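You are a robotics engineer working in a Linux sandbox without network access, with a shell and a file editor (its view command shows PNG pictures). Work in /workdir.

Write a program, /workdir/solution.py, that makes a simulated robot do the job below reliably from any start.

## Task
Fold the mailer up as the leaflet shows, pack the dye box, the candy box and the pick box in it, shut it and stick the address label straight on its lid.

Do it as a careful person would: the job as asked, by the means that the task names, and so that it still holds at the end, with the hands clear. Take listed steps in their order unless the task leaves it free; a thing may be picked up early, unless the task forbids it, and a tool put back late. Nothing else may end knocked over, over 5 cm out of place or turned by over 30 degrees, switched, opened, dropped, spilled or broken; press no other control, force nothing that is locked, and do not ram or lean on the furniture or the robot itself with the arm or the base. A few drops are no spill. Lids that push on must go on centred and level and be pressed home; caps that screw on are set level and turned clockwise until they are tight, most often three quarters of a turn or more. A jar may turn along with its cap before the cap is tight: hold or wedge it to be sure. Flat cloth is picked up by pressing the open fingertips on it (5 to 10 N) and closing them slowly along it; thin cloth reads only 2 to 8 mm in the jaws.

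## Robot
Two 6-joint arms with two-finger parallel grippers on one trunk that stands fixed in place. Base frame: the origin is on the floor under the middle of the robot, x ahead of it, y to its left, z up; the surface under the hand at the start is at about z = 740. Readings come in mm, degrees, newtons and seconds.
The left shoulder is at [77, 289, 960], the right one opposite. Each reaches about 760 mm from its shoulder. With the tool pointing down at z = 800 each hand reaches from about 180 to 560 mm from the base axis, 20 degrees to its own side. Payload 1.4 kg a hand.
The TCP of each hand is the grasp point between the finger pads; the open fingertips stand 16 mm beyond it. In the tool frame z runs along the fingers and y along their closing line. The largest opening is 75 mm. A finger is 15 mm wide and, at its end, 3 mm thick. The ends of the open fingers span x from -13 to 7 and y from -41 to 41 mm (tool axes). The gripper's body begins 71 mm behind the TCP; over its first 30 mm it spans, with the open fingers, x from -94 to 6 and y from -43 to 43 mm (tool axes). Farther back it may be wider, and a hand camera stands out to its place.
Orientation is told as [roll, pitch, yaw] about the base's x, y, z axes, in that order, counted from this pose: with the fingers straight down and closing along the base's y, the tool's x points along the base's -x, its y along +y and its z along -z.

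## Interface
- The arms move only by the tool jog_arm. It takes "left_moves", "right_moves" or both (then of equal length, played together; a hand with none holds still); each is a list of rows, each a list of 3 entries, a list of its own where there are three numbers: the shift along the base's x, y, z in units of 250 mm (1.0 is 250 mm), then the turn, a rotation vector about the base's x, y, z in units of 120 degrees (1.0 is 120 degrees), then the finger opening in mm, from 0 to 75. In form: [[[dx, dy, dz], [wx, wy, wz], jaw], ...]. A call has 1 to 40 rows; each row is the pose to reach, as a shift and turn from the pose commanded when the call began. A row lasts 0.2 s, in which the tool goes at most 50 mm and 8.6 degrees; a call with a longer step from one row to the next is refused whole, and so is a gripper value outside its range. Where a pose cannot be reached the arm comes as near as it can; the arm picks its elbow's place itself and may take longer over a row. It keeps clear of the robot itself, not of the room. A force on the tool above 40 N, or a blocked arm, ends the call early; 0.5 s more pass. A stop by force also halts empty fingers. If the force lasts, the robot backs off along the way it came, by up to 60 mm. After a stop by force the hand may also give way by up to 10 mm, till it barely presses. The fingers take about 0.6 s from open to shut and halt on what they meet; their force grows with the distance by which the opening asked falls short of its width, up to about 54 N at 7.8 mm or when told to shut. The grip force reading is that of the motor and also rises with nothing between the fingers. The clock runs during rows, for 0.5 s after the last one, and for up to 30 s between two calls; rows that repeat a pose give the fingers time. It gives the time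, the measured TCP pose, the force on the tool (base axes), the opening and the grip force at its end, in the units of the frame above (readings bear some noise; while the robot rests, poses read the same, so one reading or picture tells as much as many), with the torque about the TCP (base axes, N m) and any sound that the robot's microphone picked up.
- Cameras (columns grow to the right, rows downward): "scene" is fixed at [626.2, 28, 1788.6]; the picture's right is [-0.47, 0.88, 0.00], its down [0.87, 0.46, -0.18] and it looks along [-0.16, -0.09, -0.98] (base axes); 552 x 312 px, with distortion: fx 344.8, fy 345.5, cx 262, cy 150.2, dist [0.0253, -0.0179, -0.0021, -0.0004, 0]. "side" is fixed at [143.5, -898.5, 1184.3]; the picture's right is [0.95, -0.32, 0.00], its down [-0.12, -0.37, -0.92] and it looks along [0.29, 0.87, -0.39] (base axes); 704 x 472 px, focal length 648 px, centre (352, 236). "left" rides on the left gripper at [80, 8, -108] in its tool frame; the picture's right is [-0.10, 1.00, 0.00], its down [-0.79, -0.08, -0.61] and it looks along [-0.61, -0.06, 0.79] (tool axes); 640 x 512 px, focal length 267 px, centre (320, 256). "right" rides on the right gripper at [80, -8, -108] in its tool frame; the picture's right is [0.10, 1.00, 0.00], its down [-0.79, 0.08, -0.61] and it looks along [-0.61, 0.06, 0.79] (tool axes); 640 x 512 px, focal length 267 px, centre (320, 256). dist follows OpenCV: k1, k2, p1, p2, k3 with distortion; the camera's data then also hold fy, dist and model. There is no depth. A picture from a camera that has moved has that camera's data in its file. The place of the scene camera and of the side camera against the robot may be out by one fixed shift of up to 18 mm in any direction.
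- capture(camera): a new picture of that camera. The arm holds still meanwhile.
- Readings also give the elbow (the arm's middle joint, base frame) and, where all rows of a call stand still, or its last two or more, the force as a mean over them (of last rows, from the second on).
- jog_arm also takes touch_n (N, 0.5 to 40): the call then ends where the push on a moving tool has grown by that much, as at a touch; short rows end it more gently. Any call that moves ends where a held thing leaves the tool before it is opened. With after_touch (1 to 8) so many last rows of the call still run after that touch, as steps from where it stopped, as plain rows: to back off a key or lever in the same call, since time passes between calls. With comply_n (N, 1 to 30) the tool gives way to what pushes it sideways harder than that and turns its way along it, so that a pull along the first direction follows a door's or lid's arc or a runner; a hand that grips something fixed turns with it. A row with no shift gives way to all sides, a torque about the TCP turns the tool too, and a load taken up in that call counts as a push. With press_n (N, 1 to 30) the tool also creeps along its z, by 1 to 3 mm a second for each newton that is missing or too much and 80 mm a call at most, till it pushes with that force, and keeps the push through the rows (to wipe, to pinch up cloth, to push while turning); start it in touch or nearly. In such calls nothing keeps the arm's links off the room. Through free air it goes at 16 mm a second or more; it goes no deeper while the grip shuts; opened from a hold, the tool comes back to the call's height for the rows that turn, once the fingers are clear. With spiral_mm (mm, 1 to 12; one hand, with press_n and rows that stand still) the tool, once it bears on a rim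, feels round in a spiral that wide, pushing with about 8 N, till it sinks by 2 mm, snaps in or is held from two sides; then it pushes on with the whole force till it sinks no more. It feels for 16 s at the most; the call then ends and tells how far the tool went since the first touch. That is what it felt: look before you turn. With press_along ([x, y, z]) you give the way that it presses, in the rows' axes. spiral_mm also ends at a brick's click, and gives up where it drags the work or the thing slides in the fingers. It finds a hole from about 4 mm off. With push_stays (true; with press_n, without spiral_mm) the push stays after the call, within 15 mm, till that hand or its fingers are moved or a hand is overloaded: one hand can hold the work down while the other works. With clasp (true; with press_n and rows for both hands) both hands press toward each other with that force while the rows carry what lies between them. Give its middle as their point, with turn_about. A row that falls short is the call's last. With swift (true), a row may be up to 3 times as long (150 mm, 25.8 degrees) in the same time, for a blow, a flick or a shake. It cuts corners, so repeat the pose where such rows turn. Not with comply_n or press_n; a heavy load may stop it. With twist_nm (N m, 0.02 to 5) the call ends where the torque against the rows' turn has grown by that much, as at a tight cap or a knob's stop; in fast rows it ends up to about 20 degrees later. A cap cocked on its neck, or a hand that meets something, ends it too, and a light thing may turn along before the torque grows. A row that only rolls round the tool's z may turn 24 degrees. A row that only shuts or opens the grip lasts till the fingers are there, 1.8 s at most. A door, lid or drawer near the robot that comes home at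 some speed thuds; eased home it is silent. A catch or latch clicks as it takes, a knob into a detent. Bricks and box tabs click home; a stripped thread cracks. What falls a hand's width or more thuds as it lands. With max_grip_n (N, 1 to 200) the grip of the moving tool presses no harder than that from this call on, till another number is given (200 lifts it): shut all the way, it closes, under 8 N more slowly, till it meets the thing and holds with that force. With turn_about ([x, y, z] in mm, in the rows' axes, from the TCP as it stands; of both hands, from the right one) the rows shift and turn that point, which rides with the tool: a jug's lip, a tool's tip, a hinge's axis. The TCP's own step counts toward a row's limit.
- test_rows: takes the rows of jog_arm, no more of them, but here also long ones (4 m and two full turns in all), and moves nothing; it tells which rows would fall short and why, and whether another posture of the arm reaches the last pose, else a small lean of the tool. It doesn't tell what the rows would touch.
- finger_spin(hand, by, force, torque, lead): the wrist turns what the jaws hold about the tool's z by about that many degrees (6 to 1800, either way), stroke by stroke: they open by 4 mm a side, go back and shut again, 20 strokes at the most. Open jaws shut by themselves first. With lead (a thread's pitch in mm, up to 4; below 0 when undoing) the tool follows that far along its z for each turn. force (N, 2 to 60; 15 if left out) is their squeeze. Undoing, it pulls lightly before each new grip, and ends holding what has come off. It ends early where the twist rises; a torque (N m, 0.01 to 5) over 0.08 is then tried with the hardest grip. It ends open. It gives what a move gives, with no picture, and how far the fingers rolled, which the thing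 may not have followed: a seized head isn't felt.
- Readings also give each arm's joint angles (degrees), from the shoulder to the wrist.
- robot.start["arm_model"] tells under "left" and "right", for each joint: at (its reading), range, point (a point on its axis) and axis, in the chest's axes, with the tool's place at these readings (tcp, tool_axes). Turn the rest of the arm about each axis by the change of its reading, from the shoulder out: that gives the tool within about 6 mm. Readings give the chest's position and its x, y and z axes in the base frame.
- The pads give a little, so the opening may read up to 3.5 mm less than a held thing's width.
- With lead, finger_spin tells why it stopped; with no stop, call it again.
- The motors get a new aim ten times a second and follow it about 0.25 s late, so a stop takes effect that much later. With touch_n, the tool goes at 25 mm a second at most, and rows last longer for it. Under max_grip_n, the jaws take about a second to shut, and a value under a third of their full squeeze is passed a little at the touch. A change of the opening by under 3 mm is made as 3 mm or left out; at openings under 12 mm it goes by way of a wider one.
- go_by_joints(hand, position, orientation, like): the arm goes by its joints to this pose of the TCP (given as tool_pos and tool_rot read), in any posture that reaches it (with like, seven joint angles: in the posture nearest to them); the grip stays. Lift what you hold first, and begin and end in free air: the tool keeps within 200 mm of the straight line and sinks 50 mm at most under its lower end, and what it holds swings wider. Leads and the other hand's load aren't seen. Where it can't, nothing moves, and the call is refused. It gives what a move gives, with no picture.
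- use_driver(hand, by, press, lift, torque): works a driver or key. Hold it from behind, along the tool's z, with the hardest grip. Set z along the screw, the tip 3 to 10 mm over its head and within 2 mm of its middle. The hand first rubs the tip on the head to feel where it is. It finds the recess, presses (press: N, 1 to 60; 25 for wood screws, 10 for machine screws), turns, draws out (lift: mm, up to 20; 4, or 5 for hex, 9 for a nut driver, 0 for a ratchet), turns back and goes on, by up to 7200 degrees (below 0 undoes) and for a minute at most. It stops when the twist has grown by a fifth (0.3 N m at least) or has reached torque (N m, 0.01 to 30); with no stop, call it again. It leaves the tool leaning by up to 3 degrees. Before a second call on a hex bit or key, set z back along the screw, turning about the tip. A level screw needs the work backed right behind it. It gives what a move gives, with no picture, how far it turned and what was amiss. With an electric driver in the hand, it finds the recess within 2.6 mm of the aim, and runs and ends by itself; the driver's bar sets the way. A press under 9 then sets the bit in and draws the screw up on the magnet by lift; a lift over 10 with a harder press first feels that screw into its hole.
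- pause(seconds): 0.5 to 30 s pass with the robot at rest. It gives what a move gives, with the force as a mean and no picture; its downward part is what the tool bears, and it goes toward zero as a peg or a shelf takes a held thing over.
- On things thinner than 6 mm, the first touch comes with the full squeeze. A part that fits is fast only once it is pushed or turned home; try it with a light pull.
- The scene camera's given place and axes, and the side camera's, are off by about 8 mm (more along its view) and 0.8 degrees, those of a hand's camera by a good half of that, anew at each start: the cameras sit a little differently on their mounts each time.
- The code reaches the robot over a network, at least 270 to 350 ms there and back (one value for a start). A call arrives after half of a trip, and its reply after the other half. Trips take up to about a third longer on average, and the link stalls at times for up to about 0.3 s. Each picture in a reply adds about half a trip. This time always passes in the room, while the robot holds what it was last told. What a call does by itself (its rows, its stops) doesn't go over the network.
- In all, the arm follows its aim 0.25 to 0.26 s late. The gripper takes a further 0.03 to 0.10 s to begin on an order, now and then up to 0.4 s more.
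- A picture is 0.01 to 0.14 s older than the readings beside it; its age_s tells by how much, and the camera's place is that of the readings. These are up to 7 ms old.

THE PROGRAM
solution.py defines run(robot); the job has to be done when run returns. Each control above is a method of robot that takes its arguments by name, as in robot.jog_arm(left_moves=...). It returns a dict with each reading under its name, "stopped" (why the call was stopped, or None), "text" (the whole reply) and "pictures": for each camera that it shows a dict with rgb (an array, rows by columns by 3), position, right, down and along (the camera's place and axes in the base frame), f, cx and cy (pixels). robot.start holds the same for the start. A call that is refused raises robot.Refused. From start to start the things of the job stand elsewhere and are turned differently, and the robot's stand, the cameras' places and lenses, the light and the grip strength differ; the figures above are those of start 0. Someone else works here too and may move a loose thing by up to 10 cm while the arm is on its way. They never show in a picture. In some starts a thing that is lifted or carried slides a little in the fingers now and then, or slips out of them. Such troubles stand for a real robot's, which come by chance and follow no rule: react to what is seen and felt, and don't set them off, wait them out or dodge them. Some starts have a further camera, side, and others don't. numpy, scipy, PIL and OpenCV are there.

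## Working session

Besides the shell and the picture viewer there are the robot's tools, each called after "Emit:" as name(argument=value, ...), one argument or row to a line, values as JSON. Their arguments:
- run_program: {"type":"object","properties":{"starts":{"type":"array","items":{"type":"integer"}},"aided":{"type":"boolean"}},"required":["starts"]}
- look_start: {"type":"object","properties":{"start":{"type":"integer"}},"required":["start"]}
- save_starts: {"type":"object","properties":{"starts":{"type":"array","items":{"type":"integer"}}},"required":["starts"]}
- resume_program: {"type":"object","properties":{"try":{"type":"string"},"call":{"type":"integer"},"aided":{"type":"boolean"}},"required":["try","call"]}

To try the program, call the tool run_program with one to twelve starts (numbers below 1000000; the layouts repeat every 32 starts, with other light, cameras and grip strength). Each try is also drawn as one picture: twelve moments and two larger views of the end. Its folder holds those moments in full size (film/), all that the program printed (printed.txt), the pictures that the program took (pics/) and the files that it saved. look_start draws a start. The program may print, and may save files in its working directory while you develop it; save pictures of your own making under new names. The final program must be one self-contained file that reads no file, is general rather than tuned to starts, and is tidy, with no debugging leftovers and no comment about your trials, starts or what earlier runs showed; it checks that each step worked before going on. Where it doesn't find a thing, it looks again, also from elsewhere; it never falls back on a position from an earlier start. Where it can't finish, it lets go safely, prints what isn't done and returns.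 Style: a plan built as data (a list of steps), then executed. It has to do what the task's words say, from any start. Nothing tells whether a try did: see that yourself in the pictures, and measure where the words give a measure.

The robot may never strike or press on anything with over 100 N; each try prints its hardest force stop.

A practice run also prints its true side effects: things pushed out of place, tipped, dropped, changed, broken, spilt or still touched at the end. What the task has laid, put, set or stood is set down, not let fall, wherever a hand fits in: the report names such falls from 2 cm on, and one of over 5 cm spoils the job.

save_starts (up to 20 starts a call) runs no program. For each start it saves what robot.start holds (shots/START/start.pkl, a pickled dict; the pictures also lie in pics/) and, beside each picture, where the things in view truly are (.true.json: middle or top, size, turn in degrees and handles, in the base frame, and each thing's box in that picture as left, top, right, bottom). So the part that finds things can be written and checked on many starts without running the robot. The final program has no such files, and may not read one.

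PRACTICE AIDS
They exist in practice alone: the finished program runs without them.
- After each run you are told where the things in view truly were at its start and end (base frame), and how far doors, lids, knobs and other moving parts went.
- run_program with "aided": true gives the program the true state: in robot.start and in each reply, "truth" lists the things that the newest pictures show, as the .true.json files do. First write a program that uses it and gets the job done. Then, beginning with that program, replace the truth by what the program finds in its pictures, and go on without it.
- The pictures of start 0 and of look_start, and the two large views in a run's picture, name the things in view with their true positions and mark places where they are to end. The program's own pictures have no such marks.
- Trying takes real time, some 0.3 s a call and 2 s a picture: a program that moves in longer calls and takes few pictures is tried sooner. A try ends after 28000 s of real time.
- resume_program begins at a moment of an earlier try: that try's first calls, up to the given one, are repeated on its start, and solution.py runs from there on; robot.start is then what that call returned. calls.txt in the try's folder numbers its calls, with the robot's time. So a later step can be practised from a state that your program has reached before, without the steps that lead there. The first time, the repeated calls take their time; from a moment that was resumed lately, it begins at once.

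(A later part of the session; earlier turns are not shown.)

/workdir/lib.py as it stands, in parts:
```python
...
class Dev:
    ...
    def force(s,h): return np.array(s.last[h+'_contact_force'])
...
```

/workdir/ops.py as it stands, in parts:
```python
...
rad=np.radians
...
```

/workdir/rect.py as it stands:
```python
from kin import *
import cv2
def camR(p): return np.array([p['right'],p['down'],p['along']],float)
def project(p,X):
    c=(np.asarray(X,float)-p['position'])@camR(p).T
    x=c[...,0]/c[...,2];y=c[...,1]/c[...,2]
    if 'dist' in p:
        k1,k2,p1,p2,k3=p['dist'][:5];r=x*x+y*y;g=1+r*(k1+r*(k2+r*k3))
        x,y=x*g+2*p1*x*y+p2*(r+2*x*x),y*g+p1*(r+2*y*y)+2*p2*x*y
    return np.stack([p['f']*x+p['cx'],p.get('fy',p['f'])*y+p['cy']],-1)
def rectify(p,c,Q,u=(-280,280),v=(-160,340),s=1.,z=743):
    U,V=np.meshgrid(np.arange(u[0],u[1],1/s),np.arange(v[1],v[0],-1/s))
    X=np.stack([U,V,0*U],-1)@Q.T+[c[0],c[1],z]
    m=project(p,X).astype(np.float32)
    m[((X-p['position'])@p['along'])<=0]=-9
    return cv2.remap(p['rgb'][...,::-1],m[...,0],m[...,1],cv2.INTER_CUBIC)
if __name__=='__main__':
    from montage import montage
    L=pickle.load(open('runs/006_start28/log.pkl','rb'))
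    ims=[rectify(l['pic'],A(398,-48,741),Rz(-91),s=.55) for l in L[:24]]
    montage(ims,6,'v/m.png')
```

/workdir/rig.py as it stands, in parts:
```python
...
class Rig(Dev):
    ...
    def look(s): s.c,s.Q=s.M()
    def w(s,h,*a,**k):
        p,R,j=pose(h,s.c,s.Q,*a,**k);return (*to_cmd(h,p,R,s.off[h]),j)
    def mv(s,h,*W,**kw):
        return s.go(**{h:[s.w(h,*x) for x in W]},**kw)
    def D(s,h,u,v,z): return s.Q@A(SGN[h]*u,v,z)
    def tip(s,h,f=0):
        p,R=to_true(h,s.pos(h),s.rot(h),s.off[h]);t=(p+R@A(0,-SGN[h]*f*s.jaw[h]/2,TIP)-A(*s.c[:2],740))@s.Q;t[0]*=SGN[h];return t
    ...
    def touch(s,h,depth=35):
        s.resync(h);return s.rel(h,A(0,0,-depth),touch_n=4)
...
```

Emit:
resume_program(
  try="026_start28",
  call=35,
  aided=true,
)

```text
start 28: the program ran to its end; ended at 107 s after 17 calls; force stops 0; side effects: pk box is still touched; pk box left side is still touched; picture: runs/027_start28/film.png
truly, at the start (base frame, mm): mailer middle [398.0, -48.0, 741.0], turned -91.0 degrees; dye box middle [297.0, 176.0, 748.0], turned -103.0 degrees; mailer inside top [402.0, -48.0, 743.0], turned -91.0 degrees; candy box middle [419.0, 259.0, 748.0], turned -114.0 degrees; pick box middle [312.0, -389.0, 748.0], turned 175.0 degrees; address label middle [557.0, -285.0, 815.0], turned -121.0 degrees; mailer left front ear middle [308.0, 79.0, 741.0], turned to -0.0 degrees (shut 90.0, open 0.0); mailer right front ear middle [303.0, -173.0, 741.0], turned to -0.0 degrees (shut 90.0, open 0.0); mailer right outer wall middle [396.0, -187.0, 741.0], turned to -0.0 degrees (shut 90.0, open 0.0); mailer right wall top middle [395.0, -225.0, 741.0], turned to 0.0 degrees (shut 90.0, open 0.0); mailer left wall top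 middle [401.0, 128.0, 741.0], turned to 0.0 degrees (shut 90.0, open 0.0); mailer left outer wall middle [400.0, 90.0, 741.0], turned to -0.0 degrees (shut 90.0, open 0.0); mailer right inner wall middle [395.0, -263.0, 741.0], turned to 0.0 degrees (shut 90.0, open 0.0); mailer left inner wall middle [402.0, 166.0, 741.0], turned to 0.0 degrees (shut 90.0, open 0.0); mailer right back ear middle [489.0, -176.0, 741.0], turned to 0.0 degrees (shut 90.0, open 0.0); mailer front wall middle [304.0, -47.0, 741.0], turned to 0.0 degrees (shut 90.0, open 0.0)
truly, at the end (base frame, mm): mailer middle [374.0, -31.0, 741.0], turned -91.0 degrees; dye box middle [293.0, 175.0, 748.0], turned -99.0 degrees; mailer inside top [378.0, -31.0, 743.0], turned -91.0 degrees; candy box middle [417.0, 266.0, 748.0], turned -116.0 degrees; pick box middle [312.0, -389.0, 748.0], turned 175.0 degrees; address label middle [557.0, -285.0, 815.0], turned -121.0 degrees; mailer left outer wall middle [377.0, 107.0, 741.0], turned to 0.0 degrees (shut 90.0, open 0.0); mailer left back ear middle [470.0, 93.0, 742.0], turned to 0.0 degrees (shut 90.0, open 0.0); mailer right front ear middle [278.0, -155.0, 746.0], turned to 10.5 degrees (shut 90.0, open 0.0); mailer left wall top middle [378.0, 146.0, 741.0], turned to 0.1 degrees (shut 90.0, open 0.0); mailer left inner wall middle [379.0, 183.0, 742.0], turned to 0.1 degrees (shut 90.0, open 0.0); mailer right outer wall middle [371.0, -170.0, 742.0], turned to 0.0 degrees (shut 90.0, open 0.0); mailer right wall top middle [370.0, -208.0, 742.0], turned to -0.0 degrees (shut 90.0, open 0.0); mailer right inner wall middle [369.0, -246.0, 742.0], turned to -0.0 degrees (shut 90.0, open 0.0); mailer left front ear middle [284.0, 97.0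, 742.0], turned to 0.0 degrees (shut 90.0, open 0.0); mailer back wall middle [468.0, -33.0, 741.0], turned to 0.0 degrees (shut 90.0, open 0.0)
truly, parts that move: mailer left front ear turns from 90 (shut) to 0 (open) degrees: -0 at the start, -0 to -0 on the way, 0 at the end; mailer right front ear turns from 90 (shut) to 0 (open) degrees: -0 at the start, -0.1 to 50 on the way, 10.5 at the end; mailer right outer wall turns from 90 (shut) to 0 (open) degrees: -0 at the start, -0 to -0 on the way, 0 at the end; mailer right wall top turns from 90 (shut) to 0 (open) degrees: 0 at the start, 0 to 0 on the way, -0 at the end; mailer left wall top turns from 90 (shut) to 0 (open) degrees: 0 at the start, 0 to 0.1 on the way, 0.1 at the end; mailer left outer wall turns from 90 (shut) to 0 (open) degrees: -0 at the start, -0 to 0.1 on the way, 0 at the end; mailer right inner wall turns from 90 (shut) to 0 (open) degrees: 0 at the start, 0 to 0 on the way, -0 at the end; mailer left inner wall turns from 90 (shut) to 0 (open) degrees: 0 at the start, 0 to 0.1 on the way, 0.1 at the end
(0, 0, 0, 0, 0) 5.5 -1.7 [152.1  -0.2] | a5 r-3.6 e1.5 F-3 | a12 r-3.5 e2.0 F-2 | a17 r-3.3 e2.6 F-3 | a22 r-3.6 e3.0 F-3 | a27 r-3.0 e3.7 F-3 | a34 r-2.4 e4.2 F-2 | a42 r-2.0 e4.8 F-4 | a50 r-2.0 e4.5 F-4
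rest 21.3
flat 10.5
```

```bash
cd /workdir; cat > solution.py <<'E'
import sys; sys.path.insert(0,'/workdir')
from ops import *
def run(robot):
    d=Rig(robot);d.cap('side');d.look();h='right';L=74
    at=lambda r,z:(173.3+r,-3,z)
    d.mv(h,(200,-20,110),(256,-3,110))
    def edge():
        a=np.cumsum(rad([d.T['mailer right '+k]['now'] for k in('outer wall','wall top','inner wall')]));return np.sin(a)@[70,6.8,67.2]
    for o in((0,0,0,0,0),(0,-5,0,0,0),(0,7,0,40,1),(0,0,10,0,0)):
      for mode in('pos','deep','down','press'):
        d.look();f=o[4];t0=2*(f==0);al=d.D(h,-1,0,0).tolist()
        d.mv(h,(*at(L+9,30),*o),(*at(L+8,12),*o),hold=2);d.touch(h);w=d.tip(h,f);z0=w[2]
        if mode=='pos': d.mv(h,(*at(L+t0-13,z0-1),*o),v=25,hold=2)
        if mode=='deep': d.mv(h,(*at(L+t0-22,z0-1),*o),v=25,hold=2)
        if mode=='down': d.mv(h,(*at(L+t0-26,z0-3),*o),v=25,hold=2)
        if mode=='press': d.go(right=(None,),hold=16,press_n=6,press_along=al)
        w1=d.tip(h,f);F=d.force(h)
        d.mv(h,(*at(L+t0-12,z0),*o),v=25);d.mv(h,(*at(L+t0-12,z0+16),*o),v=12,hold=1);w2=d.tip(h,f)
        print(o[1:4],mode,'z0 %.1f u0 %.0f | at edge u%.1f z%.1f F%.0f,%.0f | up u%.1f eps %.1f'%(z0,w[0]-t0,w1[0]-t0,w1[2],F[1],F[2],w2[0]-t0,w2[2]-edge()))
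        d.mv(h,(*at(L+t0-12,z0+3),*o),(*at(L+12,z0+8),*o),v=40)
E
```

```text
(no output)
```

Emit:
resume_program(
  try="026_start28",
  call=35,
  aided=true,
)

```text
start 28: the program ran to its end; ended at 281 s after 98 calls; force stops 0; side effects: pk box is still touched; picture: runs/028_start28/film.png
truly, at the start (base frame, mm): mailer middle [398.0, -48.0, 741.0], turned -91.0 degrees; dye box middle [297.0, 176.0, 748.0], turned -103.0 degrees; mailer inside top [402.0, -48.0, 743.0], turned -91.0 degrees; candy box middle [419.0, 259.0, 748.0], turned -114.0 degrees; pick box middle [312.0, -389.0, 748.0], turned 175.0 degrees; address label middle [557.0, -285.0, 815.0], turned -121.0 degrees; mailer left front ear middle [308.0, 79.0, 741.0], turned to -0.0 degrees (shut 90.0, open 0.0); mailer right front ear middle [303.0, -173.0, 741.0], turned to -0.0 degrees (shut 90.0, open 0.0); mailer right outer wall middle [396.0, -187.0, 741.0], turned to -0.0 degrees (shut 90.0, open 0.0); mailer right wall top middle [395.0, -225.0, 741.0], turned to 0.0 degrees (shut 90.0, open 0.0); mailer left wall top middle [401.0, 128.0, 741.0], turned to 0.0 degrees (shut 90.0, open 0.0); mailer left outer wall middle [400.0, 90.0, 741.0], turned to -0.0 degrees (shut 90.0, open 0.0); mailer right inner wall middle [395.0, -263.0, 741.0], turned to 0.0 degrees (shut 90.0, open 0.0); mailer left inner wall middle [402.0, 166.0, 741.0], turned to 0.0 degrees (shut 90.0, open 0.0); mailer right back ear middle [489.0, -176.0, 741.0], turned to 0.0 degrees (shut 90.0, open 0.0); mailer front wall middle [304.0, -47.0, 741.0], turned to 0.0 degrees (shut 90.0, open 0.0)
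truly, at the end (base frame, mm): mailer middle [349.0, -4.0, 741.0], turned -108.0 degrees; dye box middle [307.0, 218.0, 748.0], turned -101.0 degrees; mailer inside top [353.0, -6.0, 743.0], turned -108.0 degrees; candy box middle [423.0, 279.0, 748.0], turned -108.0 degrees; pick box middle [312.0, -389.0, 748.0], turned 175.0 degrees; address label middle [557.0, -285.0, 815.0], turned -121.0 degrees; mailer left outer wall middle [391.0, 128.0, 742.0], turned to 0.0 degrees (shut 90.0, open 0.0); mailer right inner wall middle [283.0, -209.0, 742.0], turned to 0.8 degrees (shut 90.0, open 0.0); mailer left wall top middle [403.0, 164.0, 742.0], turned to 0.0 degrees (shut 90.0, open 0.0); mailer left back ear middle [476.0, 88.0, 742.0], turned to 0.1 degrees (shut 90.0, open 0.0); mailer right wall top middle [295.0, -173.0, 742.0], turned to -0.9 degrees (shut 90.0, open 0.0); mailer left inner wall middle [414.0, 200.0, 742.0], turned to 0.0 degrees (shut 90.0, open 0.0); mailer left front ear middle [299.0, 144.0, 742.0], turned to 0.2 degrees (shut 90.0, open 0.0); mailer right outer wall middle [307.0, -136.0, 742.0], turned to 0.1 degrees (shut 90.0, open 0.0); mailer back wall middle [438.0, -33.0, 741.0], turned to 0.0 degrees (shut 90.0, open 0.0); mailer left lid wing middle [562.0, 51.0, 741.0], turned to 0.0 degrees (shut 90.0, open 0.0)
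truly, parts that move: mailer left front ear turns from 90 (shut) to 0 (open) degrees: -0 at the start, -0 to 0.3 on the way, 0.2 at the end; mailer right front ear turns from 90 (shut) to 0 (open) degrees: -0 at the start, -0 to -0 on the way, -0 at the end; mailer right outer wall turns from 90 (shut) to 0 (open) degrees: -0 at the start, -0 to 3.4 on the way, 0.1 at the end; mailer right wall top turns from 90 (shut) to 0 (open) degrees: 0 at the start, -0.9 to 14.7 on the way, -0.9 at the end; mailer left wall top turns from 90 (shut) to 0 (open) degrees: 0 at the start, 0 to 0.1 on the way, 0 at the end; mailer left outer wall turns from 90 (shut) to 0 (open) degrees: -0 at the start, -0 to -0 on the way, 0 at the end; mailer right inner wall turns from 90 (shut) to 0 (open) degrees: 0 at the start, 0 to 15.8 on the way, 0.8 at the end; mailer left inner wall turns from 90 (shut) to 0 (open) degrees: 0 at the start, 0 to 0.1 on the way, 0 at the end
(0, 0, 0) pos z0 -3.0 u0 256 | at edge u247.1 z-2.7 F-6,1 | up u246.8 eps -2.0
(0, 0, 0) deep z0 -2.9 u0 254 | at edge u247.0 z-2.8 F-10,2 | up u247.1 eps -4.3
(0, 0, 0) down z0 -3.1 u0 253 | at edge u246.9 z-2.9 F-10,3 | up u246.8 eps -5.3
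(0, 0, 0) press z0 -2.9 u0 254 | at edge u248.6 z-2.4 F-7,0 | up u247.6 eps -4.9
(-5, 0, 0) pos z0 -2.8 u0 253 | at edge u248.8 z-0.6 F-6,1 | up u248.0 eps -4.9
(-5, 0, 0) deep z0 -2.3 u0 255 | at edge u247.8 z-0.3 F-9,1 | up u247.4 eps -5.5
(-5, 0, 0) down z0 -2.5 u0 254 | at edge u246.8 z-2.0 F-12,1 | up u246.9 eps -4.4
(-5, 0, 0) press z0 -2.7 u0 254 | at edge u247.8 z-1.0 F-7,1 | up u247.2 eps -4.2
(7, 0, 40) pos z0 -0.4 u0 290 | at edge u278.3 z11.0 F-15,2 | up u275.7 eps 7.5
(7, 0, 40) deep z0 5.2 u0 288 | at edge u275.5 z26.1 F-16,4 | up u274.0 eps 11.8
(7, 0, 40) down z0 10.7 u0 288 | at edge u273.0 z38.2 F-15,4 | up u271.6 eps 15.8
(7, 0, 40) press z0 15.0 u0 287 | at edge u282.9 z21.5 F-7,2 | up u269.6 eps 19.3
(0, 10, 0) pos z0 0.6 u0 263 | at edge u248.3 z3.3 F-4,2 | up u245.6 eps 15.1
(0, 10, 0) deep z0 0.8 u0 265 | at edge u233.0 z3.2 F-1,2 | up u239.2 eps 15.6
(0, 10, 0) down z0 0.4 u0 261 | at edge u235.9 z2.8 F-3,3 | up u241.9 eps 14.3
(0, 10, 0) press z0 0.4 u0 263 | at edge u229.0 z2.7 F-3,2 | up u242.7 eps 15.0
```

```bash
cd /workdir; ls; wc -l *.py; cat lib.py rig.py ops.py
```

```text
__pycache__
calfit.py
comp.py
geo.py
kin.py
lib.py
montage.py
ops.py
pics
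probe_an.py
rect.py
rig.py
runs
shots
solution.py
start0
survey.py
tops.py
v
vis.py
   26 calfit.py
   28 comp.py
   61 geo.py
   48 kin.py
   81 lib.py
   14 montage.py
   30 ops.py
   13 probe_an.py
   21 rect.py
   29 rig.py
   20 solution.py
   12 survey.py
   23 tops.py
  105 vis.py
  511 total
"""development helpers (not part of the final program)"""
import numpy as np, time, os, pickle, json, re
from scipy.spatial.transform import Rotation as Rot
np.set_printoptions(precision=1,suppress=True,linewidth=200)
R0=np.diag([-1.,1,-1])
def rpy(r): return Rot.from_euler('xyz',r,degrees=True).as_matrix()@R0
def to_rpy(R): return Rot.from_matrix(R@R0).as_euler('xyz',degrees=True)
def rv(v): return Rot.from_rotvec(np.asarray(v,float),degrees=True).as_matrix()
def logR(R): return Rot.from_matrix(R).as_rotvec(degrees=True)
def Rz(a): return rv([0,0,a])
def A(*a): return np.array(a,float)
HANDS=('left','right')
class Dev:
    def __init__(s,robot):
        s.r=robot; s.last=robot.start; s.T={}; s.log=[]; s.moves=[]
        s.cmd={}; s.jaw={h:s.last[h+'_opening'] for h in HANDS}
        for h in HANDS: s.jaw[h]=min(75,s.jaw[h]); s.sync(h)
        s.note(s.last)
    def pos(s,h): return np.array(s.last[h+'_tool_pos'])
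    def rot(s,h): return rpy(s.last[h+'_tool_rot'])
    def force(s,h): return np.array(s.last[h+'_contact_force'])
    def sync(s,h): s.cmd[h]=(s.pos(h),s.rot(h))
    def resync(s,h): s.cmd[h]=(s.pos(h),s.cmd[h][1])
    def note(s,r):
        if 'left_tool_pos' in r: s.last=r
        s.fresh=set()
        for t in r.get('truth',[]) or []: s.T[t['name']]=t; s.fresh.add(t['name'])
    def cap(s,c):
        r=s.r.capture(camera=c); s.note(r)
        p=dict(r['pictures'][c]); s.log.append(dict(cam=c,pic=p,read={k:v for k,v in s.last.items() if k not in('pictures','truth','text')},truth=r.get('truth')))
        return p
    def save(s): pickle.dump(s.log,open('log.pkl','wb')); pickle.dump(s.moves,open('moves.pkl','wb'))
    def M(s):
        m=s.T['mailer']; return np.array(m['centre']),Rz(m['yaw'])
    def angles(s):
        o=[]
        for k,t in s.T.items():
            if 'now' in t and abs(t['now'])>0.6 and k in s.fresh:
                o.append(''.join(w[0] for w in k.split()[1:]).upper()+('w' if 'wing' in k else '')+'=%.0f'%t['now'])
        m=s.T.get('mailer',{})
        return 'M%s y%s t%s '%(np.array(m.get('centre',[0])).astype(int),m.get('yaw'),m.get('tilt'))+' '.join(sorted(o))
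    def go(s,left=None,right=None,v=200,w=40,hold=0,tag=None,**kw):
        """each hand: list of (p,R,jaw) waypoints (None keeps); both lists are played together"""
        W={h:x for h,x in(('left',left),('right',right)) if x is not None}
        W={h:(x if isinstance(x,list) else [x]) for h,x in W.items()}
        n=max(len(x) for x in W.values()); rows={h:[] for h in W}
        cur={h:(*s.cmd[h],s.jaw[h]) for h in W}
        for i in range(n):
            nx={}
            for h,x in W.items():
                q=tuple(x[min(i,len(x)-1)])+(None,None)
                nx[h]=(cur[h][0] if q[0] is None else np.asarray(q[0],float),cur[h][1] if q[1] is None else q[1],cur[h][2] if q[2] is None else q[2])
            k=int(np.ceil(max(max(np.linalg.norm(nx[h][0]-cur[h][0])/(v*.2),np.linalg.norm(logR(nx[h][1]@cur[h][1].T))/(w*.2),1e-6) for h in W)))
            for h in W:
                d=logR(nx[h][1]@cur[h][1].T)
                for j in range(1,k+1): rows[h].append((cur[h][0]+(nx[h][0]-cur[h][0])*j/k,rv(d*j/k)@cur[h][1],nx[h][2]))
            cur=nx
        for h in W: rows[h]+=[rows[h][-1]]*hold
        N=len(next(iter(rows.values())))
        for a in range(0,N,40):
            mv={h+'_moves':[[((p-s.cmd[h][0])/250).tolist(),(logR(R@s.cmd[h][1].T)/120).tolist(),float(j)] for p,R,j in rows[h][a:a+40]] for h in W}
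            r=s.r.jog_arm(**mv,**kw); s.note(r)
            odd=[k+': '+str(r[k]) for k in r if not k.startswith(('left_','right_','chest','left joints','right joints')) and k not in('stopped','text','time','truth','pictures')]
            for h in W:
                part=rows[h][a:a+40];p,R,j=part[-1]; was=s.cmd[h]
                if r['stopped'] or any('reach' in o for o in odd):
                    m=re.search(r'row (\d+)',str(r['stopped'] or odd));k=min(int(m.group(1)) if m else len(part),len(part))-1
                    p0,Ra=(part[k-1][:2] if k else was);p1,Rb,j=part[k];dd=p1-p0;L=np.linalg.norm(dd)
                    if L>.5:
                        f=(s.pos(h)-p0)@dd/L**2; p=p0+f*dd;R=rv(np.clip(f,0,1)*logR(Rb@Ra.T))@Ra
                    else: p,R=p1,Rb
                    if 'touch_n' not in kw: p=s.pos(h)
                if 'press_n' in kw:
                    al=np.array(kw.get('press_along',R[:,2]),float);al/=np.linalg.norm(al);p=p+al*(al@(s.pos(h)-p)+(.5 if abs(al[2])>.8 else 2)*max(0,-al@s.force(h)))
                s.cmd[h]=(p,R); s.jaw[h]=j
            s.moves.append(dict(cmd=dict(s.cmd),kw=kw,hands=list(W),read={k:v for k,v in r.items() if k not in('pictures','truth','text')}))
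            if (r['stopped'] or odd) and not ('touch_n' in kw and 'changed by' in str(r['stopped'])): print('   !',str(r['stopped'])[:90],[o[:160] for o in odd if o[:9]!='stopped i'])
            if r['stopped']: break
        if tag is not None:
            print(tag,'t=%.0f'%r['time'],*['%s p%s e%s F%s'%(h[0],*[x.round().astype(int) for x in(s.pos(h),s.pos(h)-s.cmd[h][0],s.force(h))]) for h in W],'|',s.angles())
        return r
"""aided development rig: poses in the mailer frame"""
from kin import *
TIP=16.
SGN={'right':1,'left':-1}
BASE_R=np.array([[0,-1,0],[-1,0,0],[0,0,-1.]]).T
def orient(s,yaw=0,out=0,back=0): return rv([back,s*out,0])@Rz(s*yaw)@BASE_R
def pose(h,c,Q,u,v,z,yaw=0,out=0,back=0,jaw=0,f=0):
    """tip at (u,v,z), mirrored for the left hand; f=+1 means the outer (yaw 0) or rear (yaw 90) finger"""
    s=SGN[h];R=Q@orient(s,yaw,out,back)
    return A(c[0],c[1],740)+Q@A(s*u,v,z)-R@A(0,-s*f*jaw/2,TIP),R,jaw
class Rig(Dev):
    off=OFF28
    def look(s): s.c,s.Q=s.M()
    def w(s,h,*a,**k):
        p,R,j=pose(h,s.c,s.Q,*a,**k);return (*to_cmd(h,p,R,s.off[h]),j)
    def mv(s,h,*W,**kw):
        return s.go(**{h:[s.w(h,*x) for x in W]},**kw)
    def D(s,h,u,v,z): return s.Q@A(SGN[h]*u,v,z)
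    def tip(s,h,f=0):
        p,R=to_true(h,s.pos(h),s.rot(h),s.off[h]);t=(p+R@A(0,-SGN[h]*f*s.jaw[h]/2,TIP)-A(*s.c[:2],740))@s.Q;t[0]*=SGN[h];return t
    def rel(s,h,d,**kw): return s.go(**{h:(s.cmd[h][0]+d,)},**kw)
    def touch(s,h,depth=35):
        s.resync(h);return s.rel(h,A(0,0,-depth),touch_n=4)
    def hold(s,h,u,v,*o,n=14):
        s.mv(h,(u,v,60,*o),(u,v,16,*o),hold=1);s.touch(h);s.go(**{h:(None,)},hold=7,press_n=n,press_along=[0,0,-1],push_stays=True)
    def up(s,h,dz=50,**kw):
        s.go(**{h:(s.pos(h)+A(0,0,dz),)},v=120,hold=1,**kw);s.resync(h)
    def say(s,tag,h=None,f=0):
        print(tag,'t=%.0f'%s.last['time'],*(['tip',s.tip(h,f).round().astype(int),'F',s.force(h).round().astype(int),'j%.1f'%s.last[h+'_opening']] if h else []),s.angles())
from rig import *
rad=np.radians
def other(h): return 'left' if h=='right' else 'right'
def drag(d,h,goal,yaw=-90):
    for k in range(3):
        d.look();e=A(*goal,0)-A(*d.c[:2],0)
        if np.linalg.norm(e)<8: break
        d.hold(h,20,30,0,0,0,70,n=6);d.rel(h,e*(1+12/np.linalg.norm(e)),v=40,hold=2,press_n=6,press_along=[0,0,-1]);d.say('drag',h);d.up(h,30)
    d.look()
def lift(d,h,at,L,top,o,N=5.5):
    """at(r,z) gives the tip place r out from the hinge; the edge is carried up by friction"""
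    d.mv(h,(*at(L+9,70),*o),(*at(L+9,14),*o),hold=2);d.touch(h);z0=d.tip(h)[2];d.say(' touch',h)
    d.mv(h,(*at(L+2-2*N-2,z0-1),*o),v=25);d.mv(h,(*at(L+2-2*N-2,z0+5),*o),v=3);d.say(' edge',h)
    d.mv(h,*[(*at(L*np.cos(t)+2-2*N*np.cos(t)-2,z0+L*np.sin(t)-N/2*np.sin(t)+2),*o) for t in rad(np.linspace(5,top,8))],v=20,hold=1);d.say(' top',h)
    t=rad(top);d.mv(h,(*at(L*np.cos(t)+25,L*np.sin(t)+25),*o),v=80,hold=1);d.say(' free')
def hold_base(d,h,v=38): d.hold(h,122,v,0,-1.5,0,70,n=16);d.say('hold',h)
def front(d):
    h='right'
    lift(d,h,lambda r,z:(88,-59-r,z),69.5,60,(90,15,0))
    o=(90,15,0,50,-1)
    d.mv(h,(88,-135,80,*o),(88,-132,12,*o),hold=1)
    d.mv(h,*[(88,v,z,*o) for v,z in((-122,12),(-112,25),(-103,34),(-80,42),(-60,48),(-40,46),(-19,32))],v=50,hold=4);d.say('front over',h,-1)
    d.mv(h,(88,-45,55,*o),(88,-85,60,*o),(88,-90,110,*o),v=80,hold=1);d.say('front rest')
def front_ear(d,h):
    W=[(100+r*np.cos(rad(a)),-63+r*np.sin(rad(a)),z,y) for a,r,z,y in((-50,55,42,-30),(-10,38,42,-30),(30,36,42,-20),(60,36,42,-10),(90,36,42,0),(120,36,42,15),(140,36,42,30))]
    d.mv(h,(*W[0][:2],110,W[0][3]),W[0]);d.mv(h,*W[1:],v=50,hold=3);d.say('ear over',h)
    d.mv(h,W[4],W[3],(*W[3][:2],110,0),v=80,hold=1);d.say('ear rest')
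def side_lift(d,h):
    d.mv(h,(256,0,110));lift(d,h,lambda r,z:(173.3+r,0,z),74,55,(0,0,0))
    d.mv(h,(230,0,130))
```

```bash
cd /workdir; cat kin.py geo.py vis.py
```

```text
from lib import *
SIDE={'left':1,'right':-1}
LIM=np.array([[-148,173],[-88,118],[2,175],[-88,88],[2,178],[-118,118]],float)
def chain(h):
    s=SIDE[h]
    P=np.array([[60,300*s,960],[80,300*s,960],[80,300*s,1224],[20,300*s,1469],[20,300*s,1543],[20,300*s,1543]],float)
    Ax=np.array([[0,0,-s],[0,1,0],[0,1,0],[0,1,0],[-s,0,0],[0,1,0]],float)
    return P,Ax,A(64,133.7*s,1543),np.array([[1,0,0],[0,0,-s],[0,s,0]],float)
def fk(h,q,full=False):
    P,Ax,p,R=chain(h); Q=np.eye(3);t=np.zeros(3);pts=[];ax=[]
    for i in range(6):
        pts.append(Q@P[i]+t);ax.append(Q@Ax[i])
        r=rv(Ax[i]*q[i]); t=t+Q@(P[i]-r@P[i]);Q=Q@r
    return (Q@p+t,Q@R,np.array(pts),np.array(ax)) if full else (Q@p+t,Q@R)
def ik(h,p,R):
    s=SIDE[h];W=p-166.3*R[:,2]-44*R[:,0]-A(60,300*s,960)
    az=np.arctan2(W[1],W[0]);e=A(np.cos(az),np.sin(az),0);n=A(-e[1],e[0],0)
    z=R[:,2];q5=np.degrees(np.arccos(np.clip(-s*z@n,-1,1)))
    pitch=np.arctan2(z@e,z[2])%(2*np.pi)
    r=W@e-20-74*np.sin(pitch);u=W[2]-74*np.cos(pitch);D=np.hypot(r,u);L1,L2=264,np.hypot(60,245)
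    c=(D*D-L1*L1-L2*L2)/(2*L1*L2)
    if abs(c)>1: return None
    b=np.arccos(c);q2=np.arctan2(r,u)-np.arctan2(L2*np.sin(b),L1+L2*np.cos(b));q3=b+np.arctan2(60,245)
    x0=e*np.cos(pitch)-A(0,0,np.sin(pitch))
    q6=-s*np.degrees(np.arctan2(np.cross(x0,R[:,0])@z,x0@R[:,0]))
    return A(-s*np.degrees(az),np.degrees(q2),np.degrees(q3),np.degrees(pitch-q2-q3),q5,q6)
def margin(h,p,R):
    q=ik(h,np.asarray(p,float),R)
    if q is None: return -99
    return min((q-LIM[:,0]).min(),(LIM[:,1]-q).min(),q[2]-22)
def joints(r,h): return np.delete(np.array(r[h+'_joint angles']),2)
if __name__=='__main__':
    for s in (0,7,13):
        d=pickle.load(open(f'shots/{s}/start.pkl','rb'))
        for h in HANDS:
            q=joints(d,h);p,R=fk(h,q);print(p-d[h+'_tool_pos'],to_rpy(R)-d[h+'_tool_rot'],ik(h,p,R)-q)
    for pitch in (30,15,0,-15,-30,-45,-60,-75,-90):
        for z in (756,830,900):
            ok=[r for r in range(0,900,10) if margin('right',A(60+r,-300,z),rpy([0,pitch,0]))>2]
            print(pitch,z,(ok[0],ok[-1]) if ok else None,end=' | ')
        print()
KP=A(320,320,320,36,15,12)
OFF28={'left':A(-0.15,1.14,-1.06,0.82,0.91,0.31),'right':A(-0.41,1.,-0.91,1.01,0.31,0.78)}
def to_cmd(h,p,R,off):
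    q=ik(h,p,R)
    if q is None: print('unreachable',h,p);return p,R
    return fk(h,q-off)
def to_true(h,p,R,off): return fk(h,ik(h,p,R)+off)
"""offline clearance checker and drawing (development only)"""
from vis import *
from scipy.spatial import ConvexHull
import itertools
def box(x,y,z): return np.array(list(itertools.product(x,y,z)),float)
SEC=[(16,-5.5,2),(-6,-29,5.5),(-28,-56,14),(-44,-94,23),(-55,-94,24.5)]
def grip_parts(jaw):
    o={}
    for s in(1,-1):
        for i,(a,b) in enumerate(zip(SEC,SEC[1:])):
            o['f%d%+d'%(i,s)]=np.vstack([box((x,6.5),(s*jaw/2,s*(jaw/2+t)),(z,)) for z,x,t in(a,b)])
    o['body']=box((-94,7),(-43,43),(-53,-81))
    c=np.radians(np.arange(0,360,45))
    o['motor']=np.array([(-44+30*np.cos(a),30*np.sin(a),z) for a in c for z in(-81,-205)])
    o['stick']=box((-15,80),(-6,6),(-119,-131));o['cam']=box((76,108),(-20,20),(-106,-140))
    return o
def capsule(a,b,r):
    d=(b-a)/np.linalg.norm(b-a);e=np.cross(d,[.3,.5,.8]);e/=np.linalg.norm(e);f=np.cross(d,e)
    c=np.radians(np.arange(0,360,45))
    return np.array([p+r*(np.cos(t)*e+np.sin(t)*f) for t in c for p in(a,b)]+[a-d*r*.7,b+d*r*.7])
def arm_parts(h,p,R,jaw):
    o={k:v@R.T+p for k,v in grip_parts(jaw).items()};q=ik(h,p,R)
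    if q is not None:
        _,_,P,Ax=fk(h,q,True)
        o['upper']=capsule(P[1],P[2],48);o['fore']=capsule(P[2],P[3],38);o['wrist']=capsule(P[3],P[4],38)
    return o
def mailer_parts(c,Q,ang):
    o={}
    for k,(R,t) in frames(ang).items():
        o[k]=(np.array([(*a,z) for a in PANELS[k][3] for z in(-1.4,1.4)])@R.T+t)@Q.T+c
    return o
def gap(a,b):
    """distance between convex point sets, negative when they overlap"""
    ca,cb=a.mean(0),b.mean(0);far=np.linalg.norm(ca-cb)-np.linalg.norm(a-ca,axis=1).max()-np.linalg.norm(b-cb,axis=1).max()
    if far>60: return far
    E=ConvexHull((a[:,None]-b[None]).reshape(-1,3),qhull_options='QJ').equations
    return E[:,3].max()
def clear(Aa,Bb,lim=10,n=4):
    o=sorted((round(gap(a,b)),k,l) for k,a in Aa.items() for l,b in Bb.items())
    seen=set();r=[]
    for g,k,l in o:
        if g<lim and l not in seen: seen.add(l);r.append('%s/%s %d'%(k,l,g))
    return r[:n]
def view(groups,c,az,el,s=1.,size=(460,420),z0=60):
    im=np.full((size[1],size[0],3),235,np.uint8)
    al=A(np.cos(np.radians(el))*np.cos(np.radians(az)),np.cos(np.radians(el))*np.sin(np.radians(az)),-np.sin(np.radians(el)))
    r=A(np.sin(np.radians(az)),-np.cos(np.radians(az)),0);dn=np.cross(al,r);zb=np.full(size[::-1],1e9)
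    Y,X=np.mgrid[:size[1],:size[0]]
    for col,parts in groups:
        for k,P in parts.items():
            W=(P-c-A(0,0,z0))@np.array([r,dn,al]).T*s+A(size[0]/2,size[1]/2,0);H=ConvexHull(W,qhull_options='QJ')
            for tri,e in zip(H.simplices,H.equations):
                if e[2]>-.02: continue
                m=np.zeros(size[::-1],np.uint8);cv2.fillConvexPoly(m,W[tri,:2].round().astype(np.int32),1)
                i=np.nonzero(m);z=-(e[0]*i[1]+e[1]*i[0]+e[3])/e[2];ok=z<zb[i];i=(i[0][ok],i[1][ok]);zb[i]=z[ok]
                im[i]=np.array(col)*(.6+.4*abs(e[:3]@A(.35,.55,.75)))
    return im
def robot_parts():
    o={'slab':box((-200,166),(-450,450),(795,855))}
    for s in(1,-1): o['col%+d'%s]=capsule(A(60,300*s,860),A(70,300*s,960),50)
    return o
from rect import *
from scipy.ndimage import map_coordinates
def mirror(p): return [(-u,v) for u,v in p[::-1]]
def sym(p): return p+mirror(p)
def flipv(p): return [(u,-v) for u,v in p[::-1]]
EAR=[(100,61.5),(149.5,61.5),(153.5,65.5),(153.5,110.5),(129,124),(100,126.5)]
WING=[(92.5,131.5),(104.6,133.6),(114.7,138.6),(124.8,146.1),(134.9,156.2),(152.8,180.8),(152.8,214.5),(92.5,236.3)]
# name: parent, hinge point, hinge axis, outline (anticlockwise)
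PANELS={'base':(None,(0,0),(1,0),sym([(103.3,-59),(103.3,59)])),
 'front':('base',(0,-59),(-1,0),[(0,-118.2),(7.3,-121.2),(10.3,-128.5),(100,-128.5),(100,-59),(-100,-59),(-100,-128.5),(-10.3,-128.5),(-7.3,-121.2)]),
 'back':('base',(0,59),(1,0),sym([(100,59),(100,129.2)])),
 'lid':('back',(0,129.2),(1,0),sym([(92.5,129.2),(92.5,243.6)])),
 'flap':('lid',(0,243.6),(1,0),sym([(88.7,243.6),(88.7,287),(86,296),(79,303.5),(70,306.6)]))}
for s,n in((1,'R'),(-1,'L')):
    f=(lambda p:p) if s>0 else mirror
    for k,par,u,poly in(('outer','base',103.3,[(103.3,-59.2),(173.3,-59.2),(173.3,59.2),(103.3,59.2)]),('top','outer'+n,173.3,[(173.3,-56),(180.1,-55.7),(180.1,55.7),(173.3,56)]),
        ('inner','top'+n,180.1,[(180.1,-55.7),(247.3,-53),(247.3,53),(180.1,55.7)]),('bear','back',100,EAR),('fear','front',100,flipv(EAR)),('wing','lid',92.5,WING)):
        PANELS[k+n]=(par,(s*u,0),(0,-s),f(poly))
TRUE={'front':'front wall','back':'back wall','lid':'lid','flap':'tuck flap'}
for n,w in(('R','right'),('L','left')):
    for k,t in(('outer','outer wall'),('top','wall top'),('inner','inner wall'),('bear','back ear'),('fear','front ear'),('wing','lid wing')): TRUE[k+n]=w+' '+t
def frames(ang):
    F={}
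    for k,(par,h,a,_) in PANELS.items():
        if par is None: F[k]=(np.eye(3),np.zeros(3));continue
        R,t=F[par];h=A(*h,0);r=rv(A(*a,0)*ang.get(k,0.));F[k]=(R@r,t+R@(h-r@h))
    return F
def inside(poly,P):
    poly=np.asarray(poly);a=poly;b=np.roll(poly,-1,0);x=P[:,0,None];y=P[:,1,None]
    with np.errstate(all='ignore'):
        return (((a[:,1]>y)!=(b[:,1]>y))&(x<(b[:,0]-a[:,0])*(y-a[:,1])/(b[:,1]-a[:,1])+a[:,0])).sum(1)%2==1
def edge_samples(step=5):
    S={}
    for k,(_,_,_,poly) in PANELS.items():
        p=np.array(poly,float);o=[]
        for a,b in zip(p,np.roll(p,-1,0)):
            L=np.linalg.norm(b-a);n=max(1,int(L/step));t=(b-a)/L
            for i in range(n): o.append([*(a+(b-a)*(i+.5)/n),*t])
        S[k]=np.array(o)
    return S
SAMPLES=edge_samples()
def covered(F,eye,X,skip=None):
    """is there card on the ray from eye through X (mailer frame)"""
    hit=np.zeros(len(X),bool);D=X-eye
    for k,(R,t) in F.items():
        e=(eye-t)@R;d=D@R
        with np.errstate(all='ignore'): s=-e[2]/d[:,2]
        hit|=(s>0)&inside(PANELS[k][3],e[:2]+s[:,None]*d[:,:2])
    return hit
def redness(rgb):
    f=rgb.astype(np.float32);return f[...,0]-1.7*f[...,1]
def moved(p,x,pivot):
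    """camera p after a turn x[3:] (degrees) about pivot and a shift x[:3]"""
    r=rv(x[3:]);q=dict(p);q['position']=pivot+r@(p['position']-pivot)+x[:3]
    for k in('right','down','along'): q[k]=r@p[k]
    return q
def silhouette(p,c,Q,ang,gap=4):
    F=frames(ang);eye=(p['position']-c)@Q;X=[];T=[];N=[];K=[];Lc=[]
    for k,(R,t) in F.items():
        s=SAMPLES[k];z=np.zeros((len(s),1));x=np.hstack([s[:,:2],z]);tg=np.hstack([s[:,2:],z])@R.T;w=x@R.T+t
        n=np.cross(tg,w-eye);n/=np.linalg.norm(n,axis=1)[:,None]
        n*=np.sign((n*(np.hstack([s[:,3:],-s[:,2:3],z])@R.T)).sum(1))[:,None]
        x[:,2]=1.4*np.sign(n@R[:,2])
        X.append(x@R.T+t);T.append(tg);N.append(n);K+=[k]*len(s);Lc.append(x)
    X,T,N,Lc=map(np.vstack,(X,T,N,Lc));K=np.array(K)
    ok=~covered(F,eye,X+N*1.)&~covered(F,eye,X+N*gap)&((X@Q.T+c-p['position'])@p['along']>40)
    return X[ok],N[ok],K[ok],Lc[ok]
def search(p,red,Xw,Nw,reach):
    a=project(p,Xw);n=project(p,Xw+Nw)-a;sc=np.linalg.norm(n,axis=1);n/=sc[:,None]
    ts=np.arange(-reach-3,reach+3.01,.5);pts=a[:,None]+n[:,None]*ts[None,:,None]
    v=map_coordinates(red,[pts[...,1],pts[...,0]],order=1,cval=np.nan)
    g=map_coordinates(p['rgb'][...,1],[pts[...,1],pts[...,0]],order=1,output=np.float32)
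    r=v+1.7*g
    i=np.arange(6,len(ts)-7)
    good=(v[:,i]>0)&(v[:,i+1]<=0)&(v[:,i-5]>.12*r[:,i-5]+4)&(v[:,i+6]<-.1*r[:,i+6]-4)&(r[:,i+6]>.5*r[:,i-5])
    cost=np.where(good,np.abs(ts[i]),1e9);j=cost.argmin(1);k=np.arange(len(a));ok=cost[k,j]<1e8;j=i[j]
    with np.errstate(all='ignore'): t=ts[j]+.5*v[k,j]/(v[k,j]-v[k,j+1])
    return ok,a+n*t[:,None],n
def fit_camera(p,c,Q,ang={},reaches=(25,14,8,4,3,2),prior=(15,15,15,5,5,5)):
    red=cv2.GaussianBlur(redness(p['rgb']),(0,0),.7);x=np.zeros(6);pv=p['position'];W=np.diag(1/np.array(prior,float)**2)
    for reach in reaches:
        q=moved(p,x,pv);X,N,K,_=silhouette(q,c,Q,ang);Xw=X@Q.T+c
        ok,m,n=search(q,red,Xw,N@Q.T,reach);Xw,m,n=Xw[ok],m[ok],n[ok]
        res=lambda x:((project(moved(p,x,pv),Xw)-m)*n).sum(1)
        for it in range(4):
            r=res(x);J=np.array([(res(x+e*.01)-r)/.01 for e in np.eye(6)]).T
            s=max(.6,reach/4);w=1/(1+(r/s)**2)/s**2/4
            H=J.T@(J*w[:,None]);x=x-np.linalg.solve(H+W,J.T@(w*r)+W@x)
    return moved(p,x,pv),x,H,res(x),m
def draw(p,c,Q,ang={},im=None,col=(255,255,0),s=1):
    im=cv2.resize(p['rgb'][...,::-1],None,fx=s,fy=s,interpolation=cv2.INTER_CUBIC) if im is None else im
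    for k,(R,t) in frames(ang).items():
        P=np.array([[*a,1.4] for a in PANELS[k][3]])@R.T+t;W=P@Q.T+c
        if ((W-p['position'])@p['along']).min()>10: cv2.polylines(im,[(((project(p,W)+.5)*s-.5)*16).astype(np.int32)],True,col,1,cv2.LINE_AA,4)
    return im
if __name__=='__main__':
    L=pickle.load(open('runs/006_start28/log.pkl','rb'));c,Q=A(398,-48,741.4),Rz(-91);O=[]
    for l in L:
        p=l['pic'];t0=time.time();q,x,H,r,m=fit_camera(p,c,Q);h=l['cam']
        s=''
        if h in HANDS:
            t=np.array(l['read'][h+'_tool_pos'])+16*rpy(l['read'][h+'_tool_rot'])[:,2];s=p['position']+rv(x[3:])@(t-p['position'])+x[:3]-t
            O.append((h,l['read'],p,q,x,H))
        print(h,x,len(r),'%.2f'%np.median(abs(r)),'tip',s,joints(l['read'],h).round() if h in HANDS else '')
    print(time.time()-t0);pickle.dump(O,open('v/fits.pkl','wb'))
```

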